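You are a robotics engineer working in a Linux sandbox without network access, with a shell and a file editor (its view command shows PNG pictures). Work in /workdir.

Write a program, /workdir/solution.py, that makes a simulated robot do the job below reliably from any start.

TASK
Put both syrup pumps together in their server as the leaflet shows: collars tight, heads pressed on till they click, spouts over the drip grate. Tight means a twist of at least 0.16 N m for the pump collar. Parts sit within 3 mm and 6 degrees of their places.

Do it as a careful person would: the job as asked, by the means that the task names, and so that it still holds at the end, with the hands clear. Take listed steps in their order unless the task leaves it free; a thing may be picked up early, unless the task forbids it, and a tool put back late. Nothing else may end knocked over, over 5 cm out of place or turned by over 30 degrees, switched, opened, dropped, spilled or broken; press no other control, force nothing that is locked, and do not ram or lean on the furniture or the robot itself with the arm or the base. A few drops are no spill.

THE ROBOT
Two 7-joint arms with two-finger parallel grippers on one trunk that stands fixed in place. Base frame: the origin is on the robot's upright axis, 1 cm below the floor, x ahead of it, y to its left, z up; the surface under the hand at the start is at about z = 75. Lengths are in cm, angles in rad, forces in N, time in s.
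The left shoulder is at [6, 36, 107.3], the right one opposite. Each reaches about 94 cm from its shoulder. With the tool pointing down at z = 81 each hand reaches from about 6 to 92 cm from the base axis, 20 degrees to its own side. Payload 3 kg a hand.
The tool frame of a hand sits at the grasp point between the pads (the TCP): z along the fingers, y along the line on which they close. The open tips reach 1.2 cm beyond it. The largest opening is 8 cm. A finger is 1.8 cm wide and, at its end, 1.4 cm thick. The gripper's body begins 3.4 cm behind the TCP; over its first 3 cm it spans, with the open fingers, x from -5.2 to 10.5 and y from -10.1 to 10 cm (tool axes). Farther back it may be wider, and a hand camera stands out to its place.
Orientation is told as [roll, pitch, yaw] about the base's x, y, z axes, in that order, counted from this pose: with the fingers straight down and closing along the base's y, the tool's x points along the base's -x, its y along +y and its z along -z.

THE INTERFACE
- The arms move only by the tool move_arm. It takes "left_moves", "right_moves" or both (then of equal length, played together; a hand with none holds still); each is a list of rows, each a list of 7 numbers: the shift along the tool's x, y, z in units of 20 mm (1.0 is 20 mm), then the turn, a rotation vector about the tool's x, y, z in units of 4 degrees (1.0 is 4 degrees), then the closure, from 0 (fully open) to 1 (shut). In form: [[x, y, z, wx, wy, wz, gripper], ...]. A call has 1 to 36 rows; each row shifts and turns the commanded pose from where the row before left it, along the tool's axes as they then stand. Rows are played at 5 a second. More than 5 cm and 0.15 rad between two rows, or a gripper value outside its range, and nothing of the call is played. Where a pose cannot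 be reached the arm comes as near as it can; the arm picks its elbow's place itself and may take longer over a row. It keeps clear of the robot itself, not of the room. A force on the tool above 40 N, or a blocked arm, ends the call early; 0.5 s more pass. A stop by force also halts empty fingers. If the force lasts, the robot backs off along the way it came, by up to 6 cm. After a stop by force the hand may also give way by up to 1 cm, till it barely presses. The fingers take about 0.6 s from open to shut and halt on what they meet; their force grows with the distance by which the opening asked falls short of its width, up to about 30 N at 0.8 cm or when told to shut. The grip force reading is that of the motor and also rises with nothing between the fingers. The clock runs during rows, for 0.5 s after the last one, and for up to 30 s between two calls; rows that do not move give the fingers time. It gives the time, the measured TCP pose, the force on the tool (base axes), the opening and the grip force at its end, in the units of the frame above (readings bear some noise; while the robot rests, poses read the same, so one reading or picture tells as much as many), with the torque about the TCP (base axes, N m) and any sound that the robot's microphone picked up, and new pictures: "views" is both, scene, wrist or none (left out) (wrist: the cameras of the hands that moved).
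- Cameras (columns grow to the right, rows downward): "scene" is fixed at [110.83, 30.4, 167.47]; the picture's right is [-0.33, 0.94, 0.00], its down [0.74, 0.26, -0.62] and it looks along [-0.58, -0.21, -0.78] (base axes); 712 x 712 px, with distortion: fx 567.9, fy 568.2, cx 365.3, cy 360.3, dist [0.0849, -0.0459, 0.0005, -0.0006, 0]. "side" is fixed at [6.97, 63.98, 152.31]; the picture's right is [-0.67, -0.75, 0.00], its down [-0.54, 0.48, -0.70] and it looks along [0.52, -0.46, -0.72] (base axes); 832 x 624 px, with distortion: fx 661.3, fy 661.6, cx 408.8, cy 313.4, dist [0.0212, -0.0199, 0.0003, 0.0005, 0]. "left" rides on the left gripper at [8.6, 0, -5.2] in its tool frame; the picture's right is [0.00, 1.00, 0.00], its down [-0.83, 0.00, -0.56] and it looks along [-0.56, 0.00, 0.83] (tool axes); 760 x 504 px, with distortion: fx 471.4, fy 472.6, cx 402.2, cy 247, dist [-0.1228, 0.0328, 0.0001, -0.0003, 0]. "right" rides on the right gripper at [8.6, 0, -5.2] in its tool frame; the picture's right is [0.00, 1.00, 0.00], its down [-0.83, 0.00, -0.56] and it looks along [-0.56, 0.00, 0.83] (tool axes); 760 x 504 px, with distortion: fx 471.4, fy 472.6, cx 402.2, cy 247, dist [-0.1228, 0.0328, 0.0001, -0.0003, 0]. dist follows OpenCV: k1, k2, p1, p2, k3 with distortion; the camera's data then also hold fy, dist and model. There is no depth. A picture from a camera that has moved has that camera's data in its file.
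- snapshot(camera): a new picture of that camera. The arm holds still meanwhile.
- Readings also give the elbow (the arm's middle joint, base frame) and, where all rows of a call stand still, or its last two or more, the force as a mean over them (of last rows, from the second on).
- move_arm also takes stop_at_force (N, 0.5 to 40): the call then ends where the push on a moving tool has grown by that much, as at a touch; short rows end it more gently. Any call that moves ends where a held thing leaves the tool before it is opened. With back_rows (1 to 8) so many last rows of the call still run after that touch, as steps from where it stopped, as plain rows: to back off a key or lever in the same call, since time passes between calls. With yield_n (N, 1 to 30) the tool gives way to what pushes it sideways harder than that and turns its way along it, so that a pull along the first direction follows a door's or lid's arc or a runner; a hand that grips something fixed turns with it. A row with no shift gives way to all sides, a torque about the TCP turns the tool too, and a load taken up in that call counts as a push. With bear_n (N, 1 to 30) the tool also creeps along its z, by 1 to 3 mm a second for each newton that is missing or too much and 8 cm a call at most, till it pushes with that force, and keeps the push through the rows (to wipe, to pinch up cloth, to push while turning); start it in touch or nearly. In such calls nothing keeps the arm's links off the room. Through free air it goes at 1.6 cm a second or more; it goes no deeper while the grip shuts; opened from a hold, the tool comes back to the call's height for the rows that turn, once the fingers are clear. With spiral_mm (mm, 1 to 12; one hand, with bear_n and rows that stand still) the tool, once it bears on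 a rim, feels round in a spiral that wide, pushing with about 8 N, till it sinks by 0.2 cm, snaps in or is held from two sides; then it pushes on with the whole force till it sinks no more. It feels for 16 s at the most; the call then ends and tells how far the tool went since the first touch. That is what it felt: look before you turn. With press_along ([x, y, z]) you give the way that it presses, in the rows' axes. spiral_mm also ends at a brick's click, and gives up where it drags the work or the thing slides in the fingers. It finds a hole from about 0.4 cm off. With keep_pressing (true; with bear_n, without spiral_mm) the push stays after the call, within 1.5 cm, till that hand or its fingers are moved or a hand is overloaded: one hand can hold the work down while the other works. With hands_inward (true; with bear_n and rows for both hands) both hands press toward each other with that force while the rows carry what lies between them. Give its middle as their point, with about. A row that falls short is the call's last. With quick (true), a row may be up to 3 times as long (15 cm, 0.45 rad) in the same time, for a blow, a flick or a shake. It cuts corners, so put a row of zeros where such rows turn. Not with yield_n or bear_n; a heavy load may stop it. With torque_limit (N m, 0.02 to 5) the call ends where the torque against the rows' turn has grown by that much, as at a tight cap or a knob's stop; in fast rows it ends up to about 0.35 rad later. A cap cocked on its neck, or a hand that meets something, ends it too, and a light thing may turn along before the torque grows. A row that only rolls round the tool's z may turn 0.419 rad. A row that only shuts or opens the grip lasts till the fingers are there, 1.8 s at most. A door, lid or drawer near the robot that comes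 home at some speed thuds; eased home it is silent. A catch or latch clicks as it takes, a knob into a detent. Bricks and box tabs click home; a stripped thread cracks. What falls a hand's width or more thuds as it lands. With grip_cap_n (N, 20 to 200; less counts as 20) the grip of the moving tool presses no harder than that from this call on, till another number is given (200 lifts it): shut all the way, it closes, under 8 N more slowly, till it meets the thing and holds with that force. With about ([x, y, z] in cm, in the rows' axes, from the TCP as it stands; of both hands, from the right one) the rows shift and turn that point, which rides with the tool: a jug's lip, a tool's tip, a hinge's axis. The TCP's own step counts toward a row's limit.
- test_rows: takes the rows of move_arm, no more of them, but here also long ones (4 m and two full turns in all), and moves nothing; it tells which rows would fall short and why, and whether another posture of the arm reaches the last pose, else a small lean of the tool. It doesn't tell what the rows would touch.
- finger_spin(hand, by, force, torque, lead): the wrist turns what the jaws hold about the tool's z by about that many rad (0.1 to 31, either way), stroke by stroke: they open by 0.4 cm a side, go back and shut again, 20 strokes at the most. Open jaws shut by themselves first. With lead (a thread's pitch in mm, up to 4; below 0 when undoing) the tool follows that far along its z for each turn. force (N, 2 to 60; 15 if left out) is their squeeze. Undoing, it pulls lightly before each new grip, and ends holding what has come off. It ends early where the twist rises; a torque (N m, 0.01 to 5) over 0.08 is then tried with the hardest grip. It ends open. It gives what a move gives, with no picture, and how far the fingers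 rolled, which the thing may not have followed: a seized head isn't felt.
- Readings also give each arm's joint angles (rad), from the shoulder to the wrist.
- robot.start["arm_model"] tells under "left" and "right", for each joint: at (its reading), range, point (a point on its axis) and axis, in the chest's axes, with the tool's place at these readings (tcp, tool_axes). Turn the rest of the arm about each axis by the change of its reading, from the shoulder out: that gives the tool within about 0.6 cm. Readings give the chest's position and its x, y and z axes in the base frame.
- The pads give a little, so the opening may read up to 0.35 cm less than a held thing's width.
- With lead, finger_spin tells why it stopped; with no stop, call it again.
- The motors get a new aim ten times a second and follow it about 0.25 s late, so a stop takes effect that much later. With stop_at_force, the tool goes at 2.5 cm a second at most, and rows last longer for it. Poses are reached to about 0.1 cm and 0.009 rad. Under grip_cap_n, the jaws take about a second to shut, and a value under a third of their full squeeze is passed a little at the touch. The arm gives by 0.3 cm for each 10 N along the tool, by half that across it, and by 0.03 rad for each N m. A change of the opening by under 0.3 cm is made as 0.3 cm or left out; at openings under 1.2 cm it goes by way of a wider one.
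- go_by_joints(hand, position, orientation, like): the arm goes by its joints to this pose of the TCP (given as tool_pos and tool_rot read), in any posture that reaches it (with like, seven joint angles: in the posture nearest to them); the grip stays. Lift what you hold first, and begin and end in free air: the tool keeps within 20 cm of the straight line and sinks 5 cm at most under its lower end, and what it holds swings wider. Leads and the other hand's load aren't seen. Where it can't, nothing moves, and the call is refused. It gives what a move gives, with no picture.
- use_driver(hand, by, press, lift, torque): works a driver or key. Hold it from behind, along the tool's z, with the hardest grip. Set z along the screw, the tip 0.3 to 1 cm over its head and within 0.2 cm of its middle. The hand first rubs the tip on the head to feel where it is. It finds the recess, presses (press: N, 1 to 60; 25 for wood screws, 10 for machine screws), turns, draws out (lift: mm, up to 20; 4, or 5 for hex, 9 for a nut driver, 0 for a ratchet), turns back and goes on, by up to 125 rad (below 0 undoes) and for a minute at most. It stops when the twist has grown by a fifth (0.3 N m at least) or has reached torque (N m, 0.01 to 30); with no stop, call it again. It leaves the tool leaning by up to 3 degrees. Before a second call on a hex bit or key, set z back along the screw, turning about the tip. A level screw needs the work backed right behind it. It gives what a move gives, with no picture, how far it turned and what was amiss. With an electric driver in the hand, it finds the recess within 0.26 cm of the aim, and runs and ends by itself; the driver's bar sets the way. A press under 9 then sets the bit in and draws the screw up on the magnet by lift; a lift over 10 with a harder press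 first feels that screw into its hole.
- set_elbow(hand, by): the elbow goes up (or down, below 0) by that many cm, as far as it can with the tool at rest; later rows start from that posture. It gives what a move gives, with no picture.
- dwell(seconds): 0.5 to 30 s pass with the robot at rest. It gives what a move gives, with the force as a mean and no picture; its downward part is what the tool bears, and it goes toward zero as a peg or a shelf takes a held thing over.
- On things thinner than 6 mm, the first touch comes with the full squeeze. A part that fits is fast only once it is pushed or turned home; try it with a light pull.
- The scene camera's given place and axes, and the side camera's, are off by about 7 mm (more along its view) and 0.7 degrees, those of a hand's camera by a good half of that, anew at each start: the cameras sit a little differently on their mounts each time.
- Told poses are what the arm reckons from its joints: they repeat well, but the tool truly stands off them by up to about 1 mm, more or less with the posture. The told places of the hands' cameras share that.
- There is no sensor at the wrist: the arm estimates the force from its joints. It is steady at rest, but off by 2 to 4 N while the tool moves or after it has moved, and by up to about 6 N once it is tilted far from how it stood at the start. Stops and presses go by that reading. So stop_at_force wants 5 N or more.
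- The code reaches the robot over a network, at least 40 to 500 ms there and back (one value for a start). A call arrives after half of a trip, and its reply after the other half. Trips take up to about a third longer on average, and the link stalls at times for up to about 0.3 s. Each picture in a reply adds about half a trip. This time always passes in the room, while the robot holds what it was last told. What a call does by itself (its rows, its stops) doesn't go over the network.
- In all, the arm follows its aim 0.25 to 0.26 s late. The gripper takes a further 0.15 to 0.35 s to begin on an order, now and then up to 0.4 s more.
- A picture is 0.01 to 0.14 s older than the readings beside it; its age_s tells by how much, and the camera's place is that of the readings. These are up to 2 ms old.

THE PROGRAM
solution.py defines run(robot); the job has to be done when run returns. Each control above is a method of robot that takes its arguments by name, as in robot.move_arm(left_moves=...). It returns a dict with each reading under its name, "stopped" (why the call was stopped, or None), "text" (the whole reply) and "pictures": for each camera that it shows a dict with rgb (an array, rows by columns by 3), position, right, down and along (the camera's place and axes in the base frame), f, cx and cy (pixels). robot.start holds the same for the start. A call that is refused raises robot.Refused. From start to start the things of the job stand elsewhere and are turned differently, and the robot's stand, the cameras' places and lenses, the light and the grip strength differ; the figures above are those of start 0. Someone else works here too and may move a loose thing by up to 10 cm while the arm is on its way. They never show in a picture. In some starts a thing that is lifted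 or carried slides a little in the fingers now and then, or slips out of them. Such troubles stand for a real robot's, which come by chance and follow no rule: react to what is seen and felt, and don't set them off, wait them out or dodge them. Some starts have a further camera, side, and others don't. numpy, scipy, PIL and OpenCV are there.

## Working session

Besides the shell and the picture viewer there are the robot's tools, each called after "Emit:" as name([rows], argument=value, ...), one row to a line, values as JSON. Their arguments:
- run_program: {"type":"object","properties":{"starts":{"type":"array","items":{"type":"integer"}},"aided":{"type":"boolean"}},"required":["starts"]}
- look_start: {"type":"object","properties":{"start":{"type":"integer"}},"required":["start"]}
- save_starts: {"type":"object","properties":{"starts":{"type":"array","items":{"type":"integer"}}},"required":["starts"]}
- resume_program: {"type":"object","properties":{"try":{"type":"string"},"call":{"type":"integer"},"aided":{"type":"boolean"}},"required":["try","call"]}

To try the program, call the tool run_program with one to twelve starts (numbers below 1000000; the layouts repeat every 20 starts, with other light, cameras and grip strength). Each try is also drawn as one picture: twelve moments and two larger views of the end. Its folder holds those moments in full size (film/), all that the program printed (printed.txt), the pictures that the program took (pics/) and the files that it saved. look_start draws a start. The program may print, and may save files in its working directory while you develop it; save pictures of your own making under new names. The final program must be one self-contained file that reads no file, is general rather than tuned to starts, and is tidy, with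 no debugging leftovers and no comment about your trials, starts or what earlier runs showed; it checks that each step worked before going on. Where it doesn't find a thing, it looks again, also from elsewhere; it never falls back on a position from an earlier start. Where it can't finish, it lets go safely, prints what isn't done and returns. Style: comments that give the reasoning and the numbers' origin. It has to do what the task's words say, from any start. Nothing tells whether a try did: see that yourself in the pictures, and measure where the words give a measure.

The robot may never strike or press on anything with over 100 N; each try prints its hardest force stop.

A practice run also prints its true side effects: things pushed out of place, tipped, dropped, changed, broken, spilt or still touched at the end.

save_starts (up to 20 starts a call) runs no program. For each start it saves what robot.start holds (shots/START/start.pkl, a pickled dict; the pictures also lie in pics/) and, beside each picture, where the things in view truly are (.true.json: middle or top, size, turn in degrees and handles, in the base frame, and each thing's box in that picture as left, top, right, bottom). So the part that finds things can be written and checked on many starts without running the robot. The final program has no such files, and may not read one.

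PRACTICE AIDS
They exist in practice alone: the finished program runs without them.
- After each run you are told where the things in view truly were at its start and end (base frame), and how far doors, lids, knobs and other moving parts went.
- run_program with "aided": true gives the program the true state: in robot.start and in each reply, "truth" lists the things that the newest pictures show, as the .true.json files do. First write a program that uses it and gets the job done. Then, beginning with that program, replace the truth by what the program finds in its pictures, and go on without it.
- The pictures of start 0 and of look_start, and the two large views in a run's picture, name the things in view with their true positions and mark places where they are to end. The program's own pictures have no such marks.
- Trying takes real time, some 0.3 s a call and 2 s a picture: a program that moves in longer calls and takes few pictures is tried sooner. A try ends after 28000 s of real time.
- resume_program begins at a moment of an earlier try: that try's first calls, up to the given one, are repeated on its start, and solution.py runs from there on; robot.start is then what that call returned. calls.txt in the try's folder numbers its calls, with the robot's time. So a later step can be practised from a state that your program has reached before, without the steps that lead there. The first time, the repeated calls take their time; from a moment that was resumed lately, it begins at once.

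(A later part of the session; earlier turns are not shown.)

Emit:
run_program(starts=[100,101,102,103,104,105,106,107,108,109], aided=true)

```text
start 100: the program ran to its end; ended at 1255 s after 703 calls; force stops 0; side effects: none; picture: runs/041_start100/film.png
truly, at the start (base frame, cm): syrup server middle [59.6, 9.2, 79.5], turned -168.0 degrees; drip grate middle [38.2, 4.5, 74.8], turned -94.0 degrees; pump barrel middle [67.1, 34.1, 79.7], turned -98.0 degrees; valve ball middle [63.7, -32.4, 74.7], turned 148.0 degrees; pump spring middle [40.9, -26.5, 76.1], turned 114.0 degrees; pump plunger middle [69.9, -5.6, 78.3], turned -154.0 degrees; pump barrel middle [60.7, 49.0, 79.7], turned -14.0 degrees; valve ball middle [74.5, -28.7, 74.7], turned -138.0 degrees; pump spring middle [37.4, -17.0, 76.1], turned 60.0 degrees; pump plunger middle [60.4, -19.9, 79.1], turned -174.0 degrees; pump collar middle [51.8, 27.7, 75.0], turned -71.0 degrees; pump head middle [41.1, 29.0, 75.3], turned 32.0 degrees; pump collar middle [48.9, 41.5, 75.0], turned -90.0 degrees; pump head middle [45.3, 49.5, 75.3], turned -105.0 degrees; drying board middle [55.2, -13.5, 74.9], turned -84.0 degrees; syrup pump leaflet middle [88.7, -10.6, 87.2], turned -93.0 degrees
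truly, at the end (base frame, cm): syrup server middle [59.6, 9.2, 79.5], turned -168.0 degrees; drip grate middle [58.3, 14.9, 75.7], turned 12.0 degrees; pump barrel middle [65.8, 6.8, 81.5], turned -169.0 degrees; valve ball middle [54.8, 4.5, 77.7], turned -163.0 degrees; pump spring middle [65.8, 6.8, 81.4], turned 109.0 degrees; pump plunger middle [54.8, 4.5, 88.0], turned -159.0 degrees; pump barrel middle [54.9, 4.5, 81.5], turned -79.0 degrees; valve ball middle [65.7, 6.7, 77.7], turned -138.0 degrees; pump spring middle [54.9, 4.5, 81.3], turned 55.0 degrees; pump plunger middle [65.8, 6.8, 88.0], turned -180.0 degrees; pump collar middle [65.8, 6.8, 86.6], turned -75.0 degrees; pump head middle [65.0, 10.9, 92.5], turned -169.0 degrees; pump collar middle [54.9, 4.5, 86.6], turned -94.0 degrees; pump head middle [54.0, 8.6, 92.5], turned -168.0 degrees; breakfast box right front ear middle [43.3, -66.7, 74.0], turned to -0.0 degrees (shut 90.0, open 0.0); breakfast box right side middle [43.4, -78.5, 74.0], turned to 0.0 degrees (shut 90.0, open 0.0)
truly, parts that move: breakfast box right front ear turns from 90 (shut) to 0 (open) degrees: -0 at the start, -0 to -0 on the way, -0 at the end; breakfast box right side turns from 90 (shut) to 0 (open) degrees: 0 at the start, 0 to 0 on the way, 0 at the end; breakfast box front wall turns from 90 (shut) to 0 (open) degrees: -0 at the start, -0 to -0 on the way, -0 at the end; breakfast box wall top turns from 90 (shut) to 0 (open) degrees: -0 at the start, -0 to -0 on the way, -0 at the end
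[141 p32] barrel: the server is not seen where it was
[160 p37] barrel: the barrel is not seen where it was
[699 p108] Both pumps are put together.

start 101: the program ran to its end; ended at 283 s after 145 calls; force stops 0; side effects: none; picture: runs/041_start101/film.png
truly, at the start (base frame, cm): syrup server middle [53.6, 6.7, 78.8], turned 93.0 degrees; drip grate middle [35.1, 8.1, 74.1], turned 70.0 degrees; pump barrel middle [34.1, 46.4, 79.0], turned 24.0 degrees; valve ball middle [31.4, -5.4, 74.0], turned 52.0 degrees; pump spring middle [62.5, -17.8, 75.4], turned -129.0 degrees; pump plunger middle [53.1, -33.5, 77.6], turned 148.0 degrees; pump barrel middle [48.2, 49.2, 79.0], turned -179.0 degrees; valve ball middle [35.2, -11.2, 74.0], turned 72.0 degrees; pump spring middle [61.7, -13.0, 75.4], turned -155.0 degrees; pump plunger middle [55.8, -27.7, 77.6], turned -22.0 degrees; pump collar middle [50.8, 28.1, 74.3], turned -139.0 degrees; pump head middle [28.2, 28.1, 74.5], turned 3.0 degrees; pump collar middle [38.9, 34.1, 74.3], turned -116.0 degrees; pump head middle [67.7, 47.5, 74.5], turned -26.0 degrees; drying board middle [48.2, -15.8, 74.2], turned -91.0 degrees; syrup pump leaflet middle [79.2, -14.6, 86.4], turned -84.0 degrees
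truly, at the end (base frame, cm): syrup server middle [53.6, 6.7, 78.8], turned 93.0 degrees; drip grate middle [35.1, 8.1, 74.1], turned 70.0 degrees; pump barrel middle [34.1, 46.4, 79.0], turned 24.0 degrees; valve ball middle [31.4, -5.4, 74.0], turned 52.0 degrees; pump spring middle [62.5, -17.8, 75.4], turned -129.0 degrees; pump plunger middle [53.1, -33.5, 77.6], turned 148.0 degrees; pump barrel middle [48.2, 49.2, 79.0], turned -179.0 degrees; valve ball middle [35.2, -11.2, 74.0], turned 72.0 degrees; pump spring middle [61.7, -13.0, 75.4], turned -155.0 degrees; pump plunger middle [55.8, -27.7, 77.6], turned -22.0 degrees; pump collar middle [50.8, 28.1, 74.3], turned -139.0 degrees; pump head middle [28.2, 28.1, 74.5], turned 3.0 degrees; pump collar middle [38.9, 34.1, 74.3], turned -116.0 degrees; pump head middle [67.7, 47.5, 74.5], turned -26.0 degrees; breakfast box right side middle [33.2, -75.9, 73.3], turned to 0.0 degrees (shut 90.0, open 0.0); breakfast box right front ear middle [33.4, -64.2, 73.3], turned to -0.0 degrees (shut 90.0, open 0.0)
truly, parts that move: breakfast box right side turns from 90 (shut) to 0 (open) degrees: 0 at the start, 0 to 0 on the way, 0 at the end; breakfast box right front ear turns from 90 (shut) to 0 (open) degrees: -0 at the start, -0 to -0 on the way, -0 at the end; breakfast box left front ear turns from 90 (shut) to 0 (open) degrees: -0 at the start, -0 to -0 on the way, -0 at the end; breakfast box inner wall turns from 90 (shut) to 0 (open) degrees: 0 at the start, 0 to 0 on the way, 0 at the end
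[141 p43] Stopped: a ball is nowhere to be seen. Not done: grate, barrel, barrel, ball, ball, spring, spring, plunger, plunger, collar, collar, head, head.

start 102: the program ran to its end; ended at 1295 s after 688 calls; force stops 0; side effects: none; picture: runs/041_start102/film.png
truly, at the start (base frame, cm): syrup server middle [49.6, 10.2, 79.0], turned 94.0 degrees; drip grate middle [28.2, 21.3, 74.3], turned -72.0 degrees; pump barrel middle [57.4, 31.2, 79.2], turned 84.0 degrees; valve ball middle [25.4, 5.7, 74.2], turned -14.0 degrees; pump spring middle [34.6, -10.1, 75.6], turned 36.0 degrees; pump plunger middle [30.7, -0.5, 77.8], turned -21.0 degrees; pump barrel middle [42.0, 48.4, 79.2], turned 134.0 degrees; valve ball middle [29.6, -21.1, 74.2], turned 7.0 degrees; pump spring middle [37.3, -15.6, 74.5], turned -74.0 degrees; pump plunger middle [33.1, 7.2, 77.8], turned -106.0 degrees; pump collar middle [43.6, 29.7, 74.5], turned 152.0 degrees; pump head middle [29.1, 35.8, 74.7], turned 89.0 degrees; pump collar middle [72.1, 45.7, 74.5], turned -28.0 degrees; pump head middle [26.1, 55.9, 74.7], turned 167.0 degrees; syrup pump leaflet middle [75.5, -15.9, 86.6], turned -88.0 degrees; drying board middle [51.1, -17.1, 74.4], turned -75.0 degrees
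truly, at the end (base frame, cm): syrup server middle [49.6, 10.2, 79.0], turned 94.0 degrees; drip grate middle [55.5, 10.7, 75.2], turned -86.0 degrees; pump barrel middle [46.3, 4.4, 81.0], turned 93.0 degrees; valve ball middle [45.6, 15.6, 77.2], turned -14.0 degrees; pump spring middle [46.2, 4.3, 80.8], turned 39.0 degrees; pump plunger middle [45.5, 15.5, 87.5], turned -16.0 degrees; pump barrel middle [45.5, 15.6, 81.0], turned 93.0 degrees; valve ball middle [46.3, 4.4, 77.2], turned 43.0 degrees; pump spring middle [45.6, 15.5, 80.8], turned -87.0 degrees; pump plunger middle [46.2, 4.4, 87.5], turned -105.0 degrees; pump collar middle [45.5, 15.6, 86.1], turned 124.0 degrees; pump head middle [49.7, 15.9, 92.0], turned 95.0 degrees; pump collar middle [46.3, 4.4, 86.1], turned -26.0 degrees; pump head middle [50.4, 4.7, 91.9], turned 94.0 degrees; breakfast box right side middle [30.9, -75.3, 73.5], turned to 0.0 degrees (shut 90.0, open 0.0); breakfast box right front ear middle [30.9, -63.6, 73.5], turned to -0.0 degrees (shut 90.0, open 0.0)
truly, parts that move: breakfast box left front ear turns from 90 (shut) to 0 (open) degrees: -0 at the start, -0 to -0 on the way, -0 at the end; breakfast box right side turns from 90 (shut) to 0 (open) degrees: 0 at the start, 0 to 0 on the way, 0 at the end; breakfast box right front ear turns from 90 (shut) to 0 (open) degrees: -0 at the start, -0 to -0 on the way, -0 at the end; breakfast box inner wall turns from 90 (shut) to 0 (open) degrees: 0 at the start, 0 to 0 on the way, 0 at the end; breakfast box wall top turns from 90 (shut) to 0 (open) degrees: -0 at the start, -0 to -0 on the way, -0 at the end
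[69 p18] grate: the grate was put down to be taken anew
[79 p20] grate: the grate is not seen where it was
[307 p62] spring: the plunger is not seen where it was
[684 p108] Both pumps are put together.

start 103: the program ran to its end; ended at 1290 s after 663 calls; force stops 0; side effects: none; picture: runs/041_start103/film.png
truly, at the start (base frame, cm): syrup server middle [65.1, -4.3, 78.7], turned -99.0 degrees; drip grate middle [45.2, -11.0, 74.0], turned -73.0 degrees; pump barrel middle [73.5, 18.0, 78.9], turned -141.0 degrees; valve ball middle [63.7, -50.3, 73.9], turned -4.0 degrees; pump spring middle [75.2, -41.2, 75.4], turned 130.0 degrees; pump plunger middle [47.0, -25.4, 77.5], turned -152.0 degrees; pump barrel middle [85.5, 32.9, 78.9], turned 165.0 degrees; valve ball middle [53.6, -47.9, 73.9], turned -160.0 degrees; pump spring middle [70.4, -34.7, 76.2], turned -107.0 degrees; pump plunger middle [58.5, -38.3, 78.3], turned -110.0 degrees; pump collar middle [58.4, 31.5, 74.2], turned -157.0 degrees; pump head middle [56.6, 16.3, 74.5], turned 139.0 degrees; pump collar middle [46.3, 10.7, 74.2], turned -38.0 degrees; pump head middle [45.8, 37.7, 74.5], turned 113.0 degrees; drying board middle [61.2, -33.3, 74.1], turned -100.0 degrees
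truly, at the end (base frame, cm): syrup server middle [65.1, -4.4, 78.7], turned -99.0 degrees; drip grate middle [59.3, -3.4, 74.9], turned 81.0 degrees; pump barrel middle [69.6, 0.6, 80.7], turned 170.0 degrees; valve ball middle [69.6, 0.5, 76.9], turned -1.0 degrees; pump spring middle [69.7, 0.6, 80.6], turned 135.0 degrees; pump plunger middle [67.9, -10.4, 87.2], turned -148.0 degrees; pump barrel middle [67.9, -10.5, 80.7], turned 170.0 degrees; valve ball middle [67.9, -10.5, 76.9], turned -146.0 degrees; pump spring middle [67.9, -10.4, 80.6], turned -103.0 degrees; pump plunger middle [69.7, 0.6, 87.2], turned -106.0 degrees; pump collar middle [67.9, -10.5, 85.9], turned -152.0 degrees; pump head middle [65.5, 1.3, 91.7], turned -99.0 degrees; pump collar middle [69.6, 0.6, 85.9], turned -33.0 degrees; pump head middle [63.8, -9.8, 91.7], turned -99.0 degrees
[659 p96] Both pumps are put together.

start 104: the program ran to its end; ended at 1156 s after 683 calls; force stops 1, the hardest at 40 N; side effects: none; picture: runs/041_start104/film.png
truly, at the start (base frame, cm): syrup server middle [59.4, 17.3, 79.5], turned -89.0 degrees; drip grate middle [38.7, 14.3, 74.8], turned -88.0 degrees; pump barrel middle [77.1, 32.0, 79.7], turned 112.0 degrees; valve ball middle [49.9, -23.0, 74.7], turned -10.0 degrees; pump spring middle [40.5, -7.3, 76.2], turned 67.0 degrees; pump plunger middle [68.7, -10.3, 79.1], turned -34.0 degrees; pump barrel middle [74.5, 47.6, 79.7], turned 125.0 degrees; valve ball middle [38.3, -18.4, 74.7], turned -167.0 degrees; pump spring middle [61.3, 1.4, 76.2], turned -58.0 degrees; pump plunger middle [67.6, -15.1, 79.1], turned 174.0 degrees; pump collar middle [49.2, 34.4, 75.0], turned 53.0 degrees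; pump head middle [39.5, 38.2, 75.3], turned -13.0 degrees; pump collar middle [64.1, 42.1, 75.0], turned 1.0 degrees; pump head middle [49.3, 51.9, 75.3], turned 76.0 degrees; drying board middle [65.9, -12.4, 74.9], turned -99.0 degrees
truly, at the end (base frame, cm): syrup server middle [59.4, 17.3, 79.5], turned -89.0 degrees; drip grate middle [53.5, 17.2, 75.7], turned -88.0 degrees; pump barrel middle [63.0, 23.0, 81.5], turned 90.0 degrees; valve ball middle [63.0, 23.0, 77.7], turned -6.0 degrees; pump spring middle [63.0, 23.0, 81.4], turned 66.0 degrees; pump plunger middle [63.0, 22.9, 88.0], turned -33.0 degrees; pump barrel middle [63.3, 11.8, 81.5], turned 90.0 degrees; valve ball middle [63.3, 11.7, 77.7], turned -144.0 degrees; pump plunger middle [63.2, 11.8, 88.0], turned -155.0 degrees; pump collar middle [63.3, 11.8, 86.7], turned -164.0 degrees; pump head middle [59.1, 11.7, 92.5], turned -89.0 degrees; pump collar middle [63.0, 23.0, 86.7], turned 1.0 degrees; pump head middle [58.8, 22.9, 92.5], turned -89.0 degrees; breakfast box right side middle [42.8, -72.7, 74.1], turned to 0.0 degrees (shut 90.0, open 0.0); breakfast box right front ear middle [42.9, -61.0, 74.1], turned to -0.0 degrees (shut 90.0, open 0.0); breakfast box right back ear middle [42.7, -84.3, 74.1], turned to 0.0 degrees (shut 90.0, open 0.0)
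truly, parts that move: breakfast box right side turns from 90 (shut) to 0 (open) degrees: 0 at the start, 0 to 0 on the way, 0 at the end; breakfast box right front ear turns from 90 (shut) to 0 (open) degrees: -0 at the start, -0 to -0 on the way, -0 at the end; breakfast box inner wall turns from 90 (shut) to 0 (open) degrees: 0 at the start, 0 to 0 on the way, 0 at the end; breakfast box front wall turns from 90 (shut) to 0 (open) degrees: -0 at the start, -0 to -0 on the way, -0 at the end; breakfast box wall top turns from 90 (shut) to 0 (open) degrees: -0 at the start, -0 to -0 on the way, -0 at the end; breakfast box right back ear turns from 90 (shut) to 0 (open) degrees: 0 at the start, 0 to 0 on the way, 0 at the end
[128 p30] barrel: the barrel is not seen where it was
[472 p80] collar: the collar is no longer between the fingers
[503 p86] collar: the collar was put down to be taken anew
[679 p109] Both pumps are put together.

start 105: the program ran to its end; ended at 1236 s after 703 calls; force stops 0; side effects: none; picture: runs/041_start105/film.png
truly, at the start (base frame, cm): syrup server middle [61.3, -1.3, 79.3], turned 101.0 degrees; drip grate middle [41.3, 1.0, 74.6], turned -101.0 degrees; pump barrel middle [60.2, 24.7, 79.5], turned 124.0 degrees; valve ball middle [44.3, -22.4, 74.5], turned 102.0 degrees; pump spring middle [72.9, -42.4, 76.0], turned 176.0 degrees; pump plunger middle [49.7, -43.5, 74.8], turned -172.0 degrees; pump barrel middle [61.8, 38.6, 79.5], turned -40.0 degrees; valve ball middle [43.8, -27.3, 74.5], turned -14.0 degrees; pump spring middle [77.3, -12.4, 76.0], turned 61.0 degrees; pump plunger middle [78.7, -5.3, 78.1], turned -179.0 degrees; pump collar middle [73.7, 39.7, 74.8], turned -9.0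 degrees; pump head middle [42.9, 22.3, 75.1], turned 115.0 degrees; pump collar middle [49.8, 39.8, 74.8], turned 71.0 degrees; pump head middle [40.6, 40.2, 75.1], turned 151.0 degrees; drying board middle [62.8, -27.1, 74.7], turned -89.0 degrees; syrup pump leaflet middle [92.7, -23.6, 87.0], turned -87.0 degrees
truly, at the end (base frame, cm): syrup server middle [61.3, -1.3, 79.3], turned 101.0 degrees; drip grate middle [67.0, -0.2, 75.5], turned -79.0 degrees; pump barrel middle [56.6, 3.4, 81.3], turned -80.0 degrees; valve ball middle [58.7, -7.5, 77.6], turned 100.0 degrees; pump spring middle [56.6, 3.4, 81.2], turned 176.0 degrees; pump plunger middle [56.5, 3.5, 87.8], turned -97.0 degrees; pump barrel middle [58.8, -7.6, 81.3], turned -80.0 degrees; valve ball middle [56.6, 3.4, 77.6], turned -7.0 degrees; pump spring middle [58.8, -7.5, 81.2], turned 62.0 degrees; pump plunger middle [58.8, -7.6, 87.8], turned 176.0 degrees; pump collar middle [58.8, -7.6, 86.5], turned -14.0 degrees; pump head middle [62.9, -6.7, 92.3], turned 101.0 degrees; pump collar middle [56.6, 3.4, 86.5], turned 80.0 degrees; pump head middle [60.6, 4.3, 92.3], turned 101.0 degrees
[68 p19] grate: the plunger is not seen where it was
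[138 p32] barrel: the barrel is no longer between the fingers
[197 p44] barrel: the barrel was put down to be taken anew
[699 p112] Both pumps are put together.

start 106: the program ran to its end; ended at 1217 s after 685 calls; force stops 0; side effects: none; picture: runs/041_start106/film.png
truly, at the start (base frame, cm): syrup server middle [49.1, 16.6, 79.5], turned -91.0 degrees; drip grate middle [29.7, 7.6, 74.8], turned -66.0 degrees; pump barrel middle [46.4, 37.3, 79.7], turned 70.0 degrees; valve ball middle [52.7, -0.6, 74.7], turned 15.0 degrees; pump spring middle [65.5, -8.6, 76.1], turned 30.0 degrees; pump plunger middle [63.4, 12.3, 78.3], turned -21.0 degrees; pump barrel middle [61.3, 51.4, 79.7], turned -137.0 degrees; valve ball middle [28.0, -12.3, 74.7], turned 16.0 degrees; pump spring middle [50.4, -13.6, 76.9], turned 129.0 degrees; pump plunger middle [44.3, -2.7, 78.3], turned 90.0 degrees; pump collar middle [30.1, 47.7, 75.0], turned -135.0 degrees; pump head middle [31.7, 28.5, 75.2], turned -146.0 degrees; pump collar middle [71.5, 36.6, 75.0], turned 29.0 degrees; pump head middle [45.4, 51.8, 75.2], turned -35.0 degrees; drying board middle [46.9, -17.8, 74.9], turned -97.0 degrees; syrup pump leaflet middle [80.0, -0.3, 87.1], turned -94.0 degrees
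truly, at the end (base frame, cm): syrup server middle [49.1, 16.6, 79.5], turned -91.0 degrees; drip grate middle [43.3, 16.7, 75.7], turned -91.0 degrees; pump barrel middle [52.7, 10.9, 81.5], turned 88.0 degrees; pump spring middle [52.6, 10.9, 81.3], turned 28.0 degrees; pump plunger middle [52.6, 10.9, 87.9], turned -24.0 degrees; pump barrel middle [52.9, 22.1, 81.5], turned 178.0 degrees; valve ball middle [52.9, 22.1, 77.7], turned 21.0 degrees; pump spring middle [52.9, 22.0, 81.3], turned 131.0 degrees; pump plunger middle [52.9, 22.1, 88.0], turned 103.0 degrees; pump collar middle [52.7, 10.9, 86.6], turned -123.0 degrees; pump head middle [48.5, 11.0, 92.4], turned -91.0 degrees; pump collar middle [52.9, 22.1, 86.6], turned 27.0 degrees; pump head middle [48.8, 22.1, 92.5], turned -91.0 degrees; breakfast box right side middle [32.5, -74.1, 74.0], turned to 0.0 degrees (shut 90.0, open 0.0); breakfast box right front ear middle [32.6, -62.3, 74.0], turned to -0.0 degrees (shut 90.0, open 0.0); breakfast box right back ear middle [32.4, -85.6, 74.0], turned to 0.0 degrees (shut 90.0, open 0.0)
truly, parts that move: breakfast box right side turns from 90 (shut) to 0 (open) degrees: 0 at the start, 0 to 0 on the way, 0 at the end; breakfast box right front ear turns from 90 (shut) to 0 (open) degrees: -0 at the start, -0 to -0 on the way, -0 at the end; breakfast box left front ear turns from 90 (shut) to 0 (open) degrees: -0 at the start, -0 to -0 on the way, -0 at the end; breakfast box inner wall turns from 90 (shut) to 0 (open) degrees: 0 at the start, 0 to 0 on the way, 0 at the end; breakfast box wall top turns from 90 (shut) to 0 (open) degrees: -0 at the start, -0 to -0 on the way, -0 at the end; breakfast box front wall turns from 90 (shut) to 0 (open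) degrees: -0 at the start, -0 to -0 on the way, -0 at the end; breakfast box right back ear turns from 90 (shut) to 0 (open) degrees: 0 at the start, 0 to 0 on the way, 0 at the end
[680 p102] Both pumps are put together.

start 107: the program ran to its end; ended at 1419 s after 770 calls; force stops 0; side effects: none; picture: runs/041_start107/film.png
truly, at the start (base frame, cm): syrup server middle [54.1, 4.2, 79.1], turned -92.0 degrees; drip grate middle [35.4, 0.0, 74.4], turned -96.0 degrees; pump barrel middle [69.9, 23.5, 79.3], turned 108.0 degrees; valve ball middle [50.7, -35.2, 74.3], turned 172.0 degrees; pump spring middle [44.2, -11.5, 75.7], turned -167.0 degrees; pump plunger middle [58.4, -24.7, 78.7], turned 88.0 degrees; pump barrel middle [72.8, 38.2, 79.3], turned 152.0 degrees; valve ball middle [52.3, -39.1, 74.3], turned -140.0 degrees; pump spring middle [63.6, -36.2, 74.6], turned -158.0 degrees; pump plunger middle [35.1, -30.9, 77.9], turned -130.0 degrees; pump collar middle [72.1, -0.9, 74.6], turned -170.0 degrees; pump head middle [46.5, 32.3, 74.8], turned 157.0 degrees; pump collar middle [56.8, 23.9, 74.6], turned -17.0 degrees; pump head middle [36.4, 33.6, 74.8], turned 14.0 degrees; drying board middle [54.3, -24.3, 74.5], turned -97.0 degrees; syrup pump leaflet middle [85.7, -25.5, 86.8], turned -93.0 degrees
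truly, at the end (base frame, cm): syrup server middle [54.1, 4.2, 79.1], turned -92.0 degrees; drip grate middle [48.1, 4.4, 75.3], turned -92.0 degrees; pump barrel middle [57.6, -1.5, 81.1], turned 87.0 degrees; valve ball middle [57.6, -1.5, 77.3], turned 173.0 degrees; pump spring middle [57.9, 9.8, 80.9], turned -169.0 degrees; pump plunger middle [58.0, 9.7, 87.6], turned 72.0 degrees; pump barrel middle [58.0, 9.7, 81.1], turned 177.0 degrees; valve ball middle [58.0, 9.7, 77.3], turned -135.0 degrees; pump spring middle [57.5, -1.4, 80.9], turned -66.0 degrees; pump plunger middle [57.6, -1.5, 87.6], turned -134.0 degrees; pump collar middle [57.6, -1.5, 86.2], turned -172.0 degrees; pump head middle [53.8, 9.9, 92.1], turned -92.0 degrees; pump collar middle [58.0, 9.7, 86.2], turned -19.0 degrees; pump head middle [53.4, -1.3, 92.1], turned -93.0 degrees; breakfast box right front ear middle [37.2, -72.4, 73.6], turned to -0.0 degrees (shut 90.0, open 0.0); breakfast box right side middle [36.8, -84.1, 73.6], turned to 0.0 degrees (shut 90.0, open 0.0)
truly, parts that move: breakfast box inner wall turns from 90 (shut) to 0 (open) degrees: 0 at the start, 0 to 0 on the way, 0 at the end; breakfast box right front ear turns from 90 (shut) to 0 (open) degrees: -0 at the start, -0 to -0 on the way, -0 at the end; breakfast box right side turns from 90 (shut) to 0 (open) degrees: 0 at the start, 0 to 0 on the way, 0 at the end
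[63 p17] grate: the grate is no longer between the fingers
[382 p82] plunger: the plunger is no longer between the fingers
[766 p127] Both pumps are put together.

start 108: the program ran to its end; ended at 1174 s after 674 calls; force stops 0; side effects: none; picture: runs/041_start108/film.png
truly, at the start (base frame, cm): syrup server middle [57.0, -6.7, 78.7], turned -83.0 degrees; drip grate middle [38.3, -4.9, 74.0], turned -98.0 degrees; pump barrel middle [71.7, 14.2, 78.9], turned 175.0 degrees; valve ball middle [66.3, -26.0, 74.7], turned -103.0 degrees; pump spring middle [75.8, -35.1, 75.4], turned 175.0 degrees; pump plunger middle [44.2, -18.3, 77.5], turned 104.0 degrees; pump barrel middle [69.0, 28.2, 78.9], turned -89.0 degrees; valve ball middle [45.7, -43.0, 73.9], turned 112.0 degrees; pump spring middle [75.9, -4.4, 75.4], turned 38.0 degrees; pump plunger middle [73.1, -10.0, 77.5], turned -160.0 degrees; pump collar middle [48.3, 17.3, 74.2], turned -175.0 degrees; pump head middle [38.4, 13.0, 74.5], turned -100.0 degrees; pump collar middle [30.4, 27.0, 74.2], turned 69.0 degrees; pump head middle [51.1, 32.5, 74.5], turned -147.0 degrees; drying board middle [59.2, -33.5, 74.1], turned -78.0 degrees
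truly, at the end (base frame, cm): syrup server middle [57.1, -6.7, 78.7], turned -84.0 degrees; drip grate middle [51.1, -7.3, 74.9], turned -84.0 degrees; pump barrel middle [60.1, -0.7, 80.7], turned -175.0 degrees; valve ball middle [61.4, -11.8, 76.9], turned 104.0 degrees; pump spring middle [60.1, -0.7, 80.6], turned -179.0 degrees; pump plunger middle [60.1, -0.7, 87.2], turned 108.0 degrees; pump barrel middle [61.4, -11.8, 80.7], turned -85.0 degrees; valve ball middle [60.1, -0.7, 76.9], turned 135.0 degrees; pump spring middle [61.3, -11.8, 80.6], turned 43.0 degrees; pump plunger middle [61.3, -11.8, 87.2], turned -155.0 degrees; pump collar middle [60.1, -0.7, 85.9], turned -171.0 degrees; pump head middle [55.9, -1.1, 91.7], turned -84.0 degrees; pump collar middle [61.4, -11.8, 85.9], turned 75.0 degrees; pump head middle [57.2, -12.3, 91.7], turned -83.0 degrees
[225 p48] spring: the plunger is not seen where it was
[670 p106] Both pumps are put together.

start 109: the program ran to its end; ended at 1298 s after 677 calls; force stops 0; side effects: none; picture: runs/041_start109/film.png
truly, at the start (base frame, cm): syrup server middle [61.3, 14.4, 78.9], turned -92.0 degrees; drip grate middle [43.8, 14.4, 74.2], turned -92.0 degrees; pump barrel middle [78.0, 41.3, 79.1], turned -87.0 degrees; valve ball middle [65.5, -20.9, 74.9], turned 35.0 degrees; pump spring middle [51.1, -11.0, 75.5], turned -34.0 degrees; pump plunger middle [65.9, -1.8, 77.7], turned -131.0 degrees; pump barrel middle [63.1, 54.0, 79.1], turned -89.0 degrees; valve ball middle [67.0, -9.8, 74.9], turned -90.0 degrees; pump spring middle [52.5, -2.4, 75.5], turned -88.0 degrees; pump plunger middle [46.1, -6.6, 77.7], turned 26.0 degrees; pump collar middle [68.8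, 33.7, 74.4], turned 89.0 degrees; pump head middle [46.5, 35.5, 74.7], turned 122.0 degrees; pump collar middle [58.8, 37.0, 74.4], turned -81.0 degrees; pump head middle [51.2, 46.0, 74.7], turned 108.0 degrees; drying board middle [63.7, -14.3, 74.3], turned -87.0 degrees; syrup pump leaflet middle [92.9, -15.8, 86.6], turned -81.0 degrees
truly, at the end (base frame, cm): syrup server middle [61.4, 14.4, 78.9], turned -92.0 degrees; drip grate middle [55.5, 14.6, 75.1], turned 88.0 degrees; pump barrel middle [64.8, 8.7, 80.9], turned -93.0 degrees; valve ball middle [64.8, 8.7, 77.1], turned 26.0 degrees; pump spring middle [65.2, 19.9, 80.7], turned -40.0 degrees; pump plunger middle [64.8, 8.7, 87.4], turned -134.0 degrees; pump barrel middle [65.3, 19.8, 80.9], turned -93.0 degrees; valve ball middle [65.2, 19.8, 77.1], turned -62.0 degrees; pump spring middle [64.8, 8.6, 80.7], turned -92.0 degrees; pump plunger middle [65.2, 19.8, 87.4], turned 24.0 degrees; pump collar middle [65.3, 19.8, 86.0], turned 87.0 degrees; pump head middle [60.6, 8.9, 91.9], turned -93.0 degrees; pump collar middle [64.8, 8.7, 86.0], turned -85.0 degrees; pump head middle [61.1, 20.0, 91.9], turned -92.0 degrees
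truly, parts that move: breakfast box inner wall turns from 90 (shut) to 0 (open) degrees: 0 at the start, 0 to 0 on the way, 0 at the end; breakfast box right front ear turns from 90 (shut) to 0 (open) degrees: -0 at the start, -0 to -0 on the way, -0 at the end
[119 p27] barrel: the barrel is not seen where it was
[672 p104] Both pumps are put together.
```

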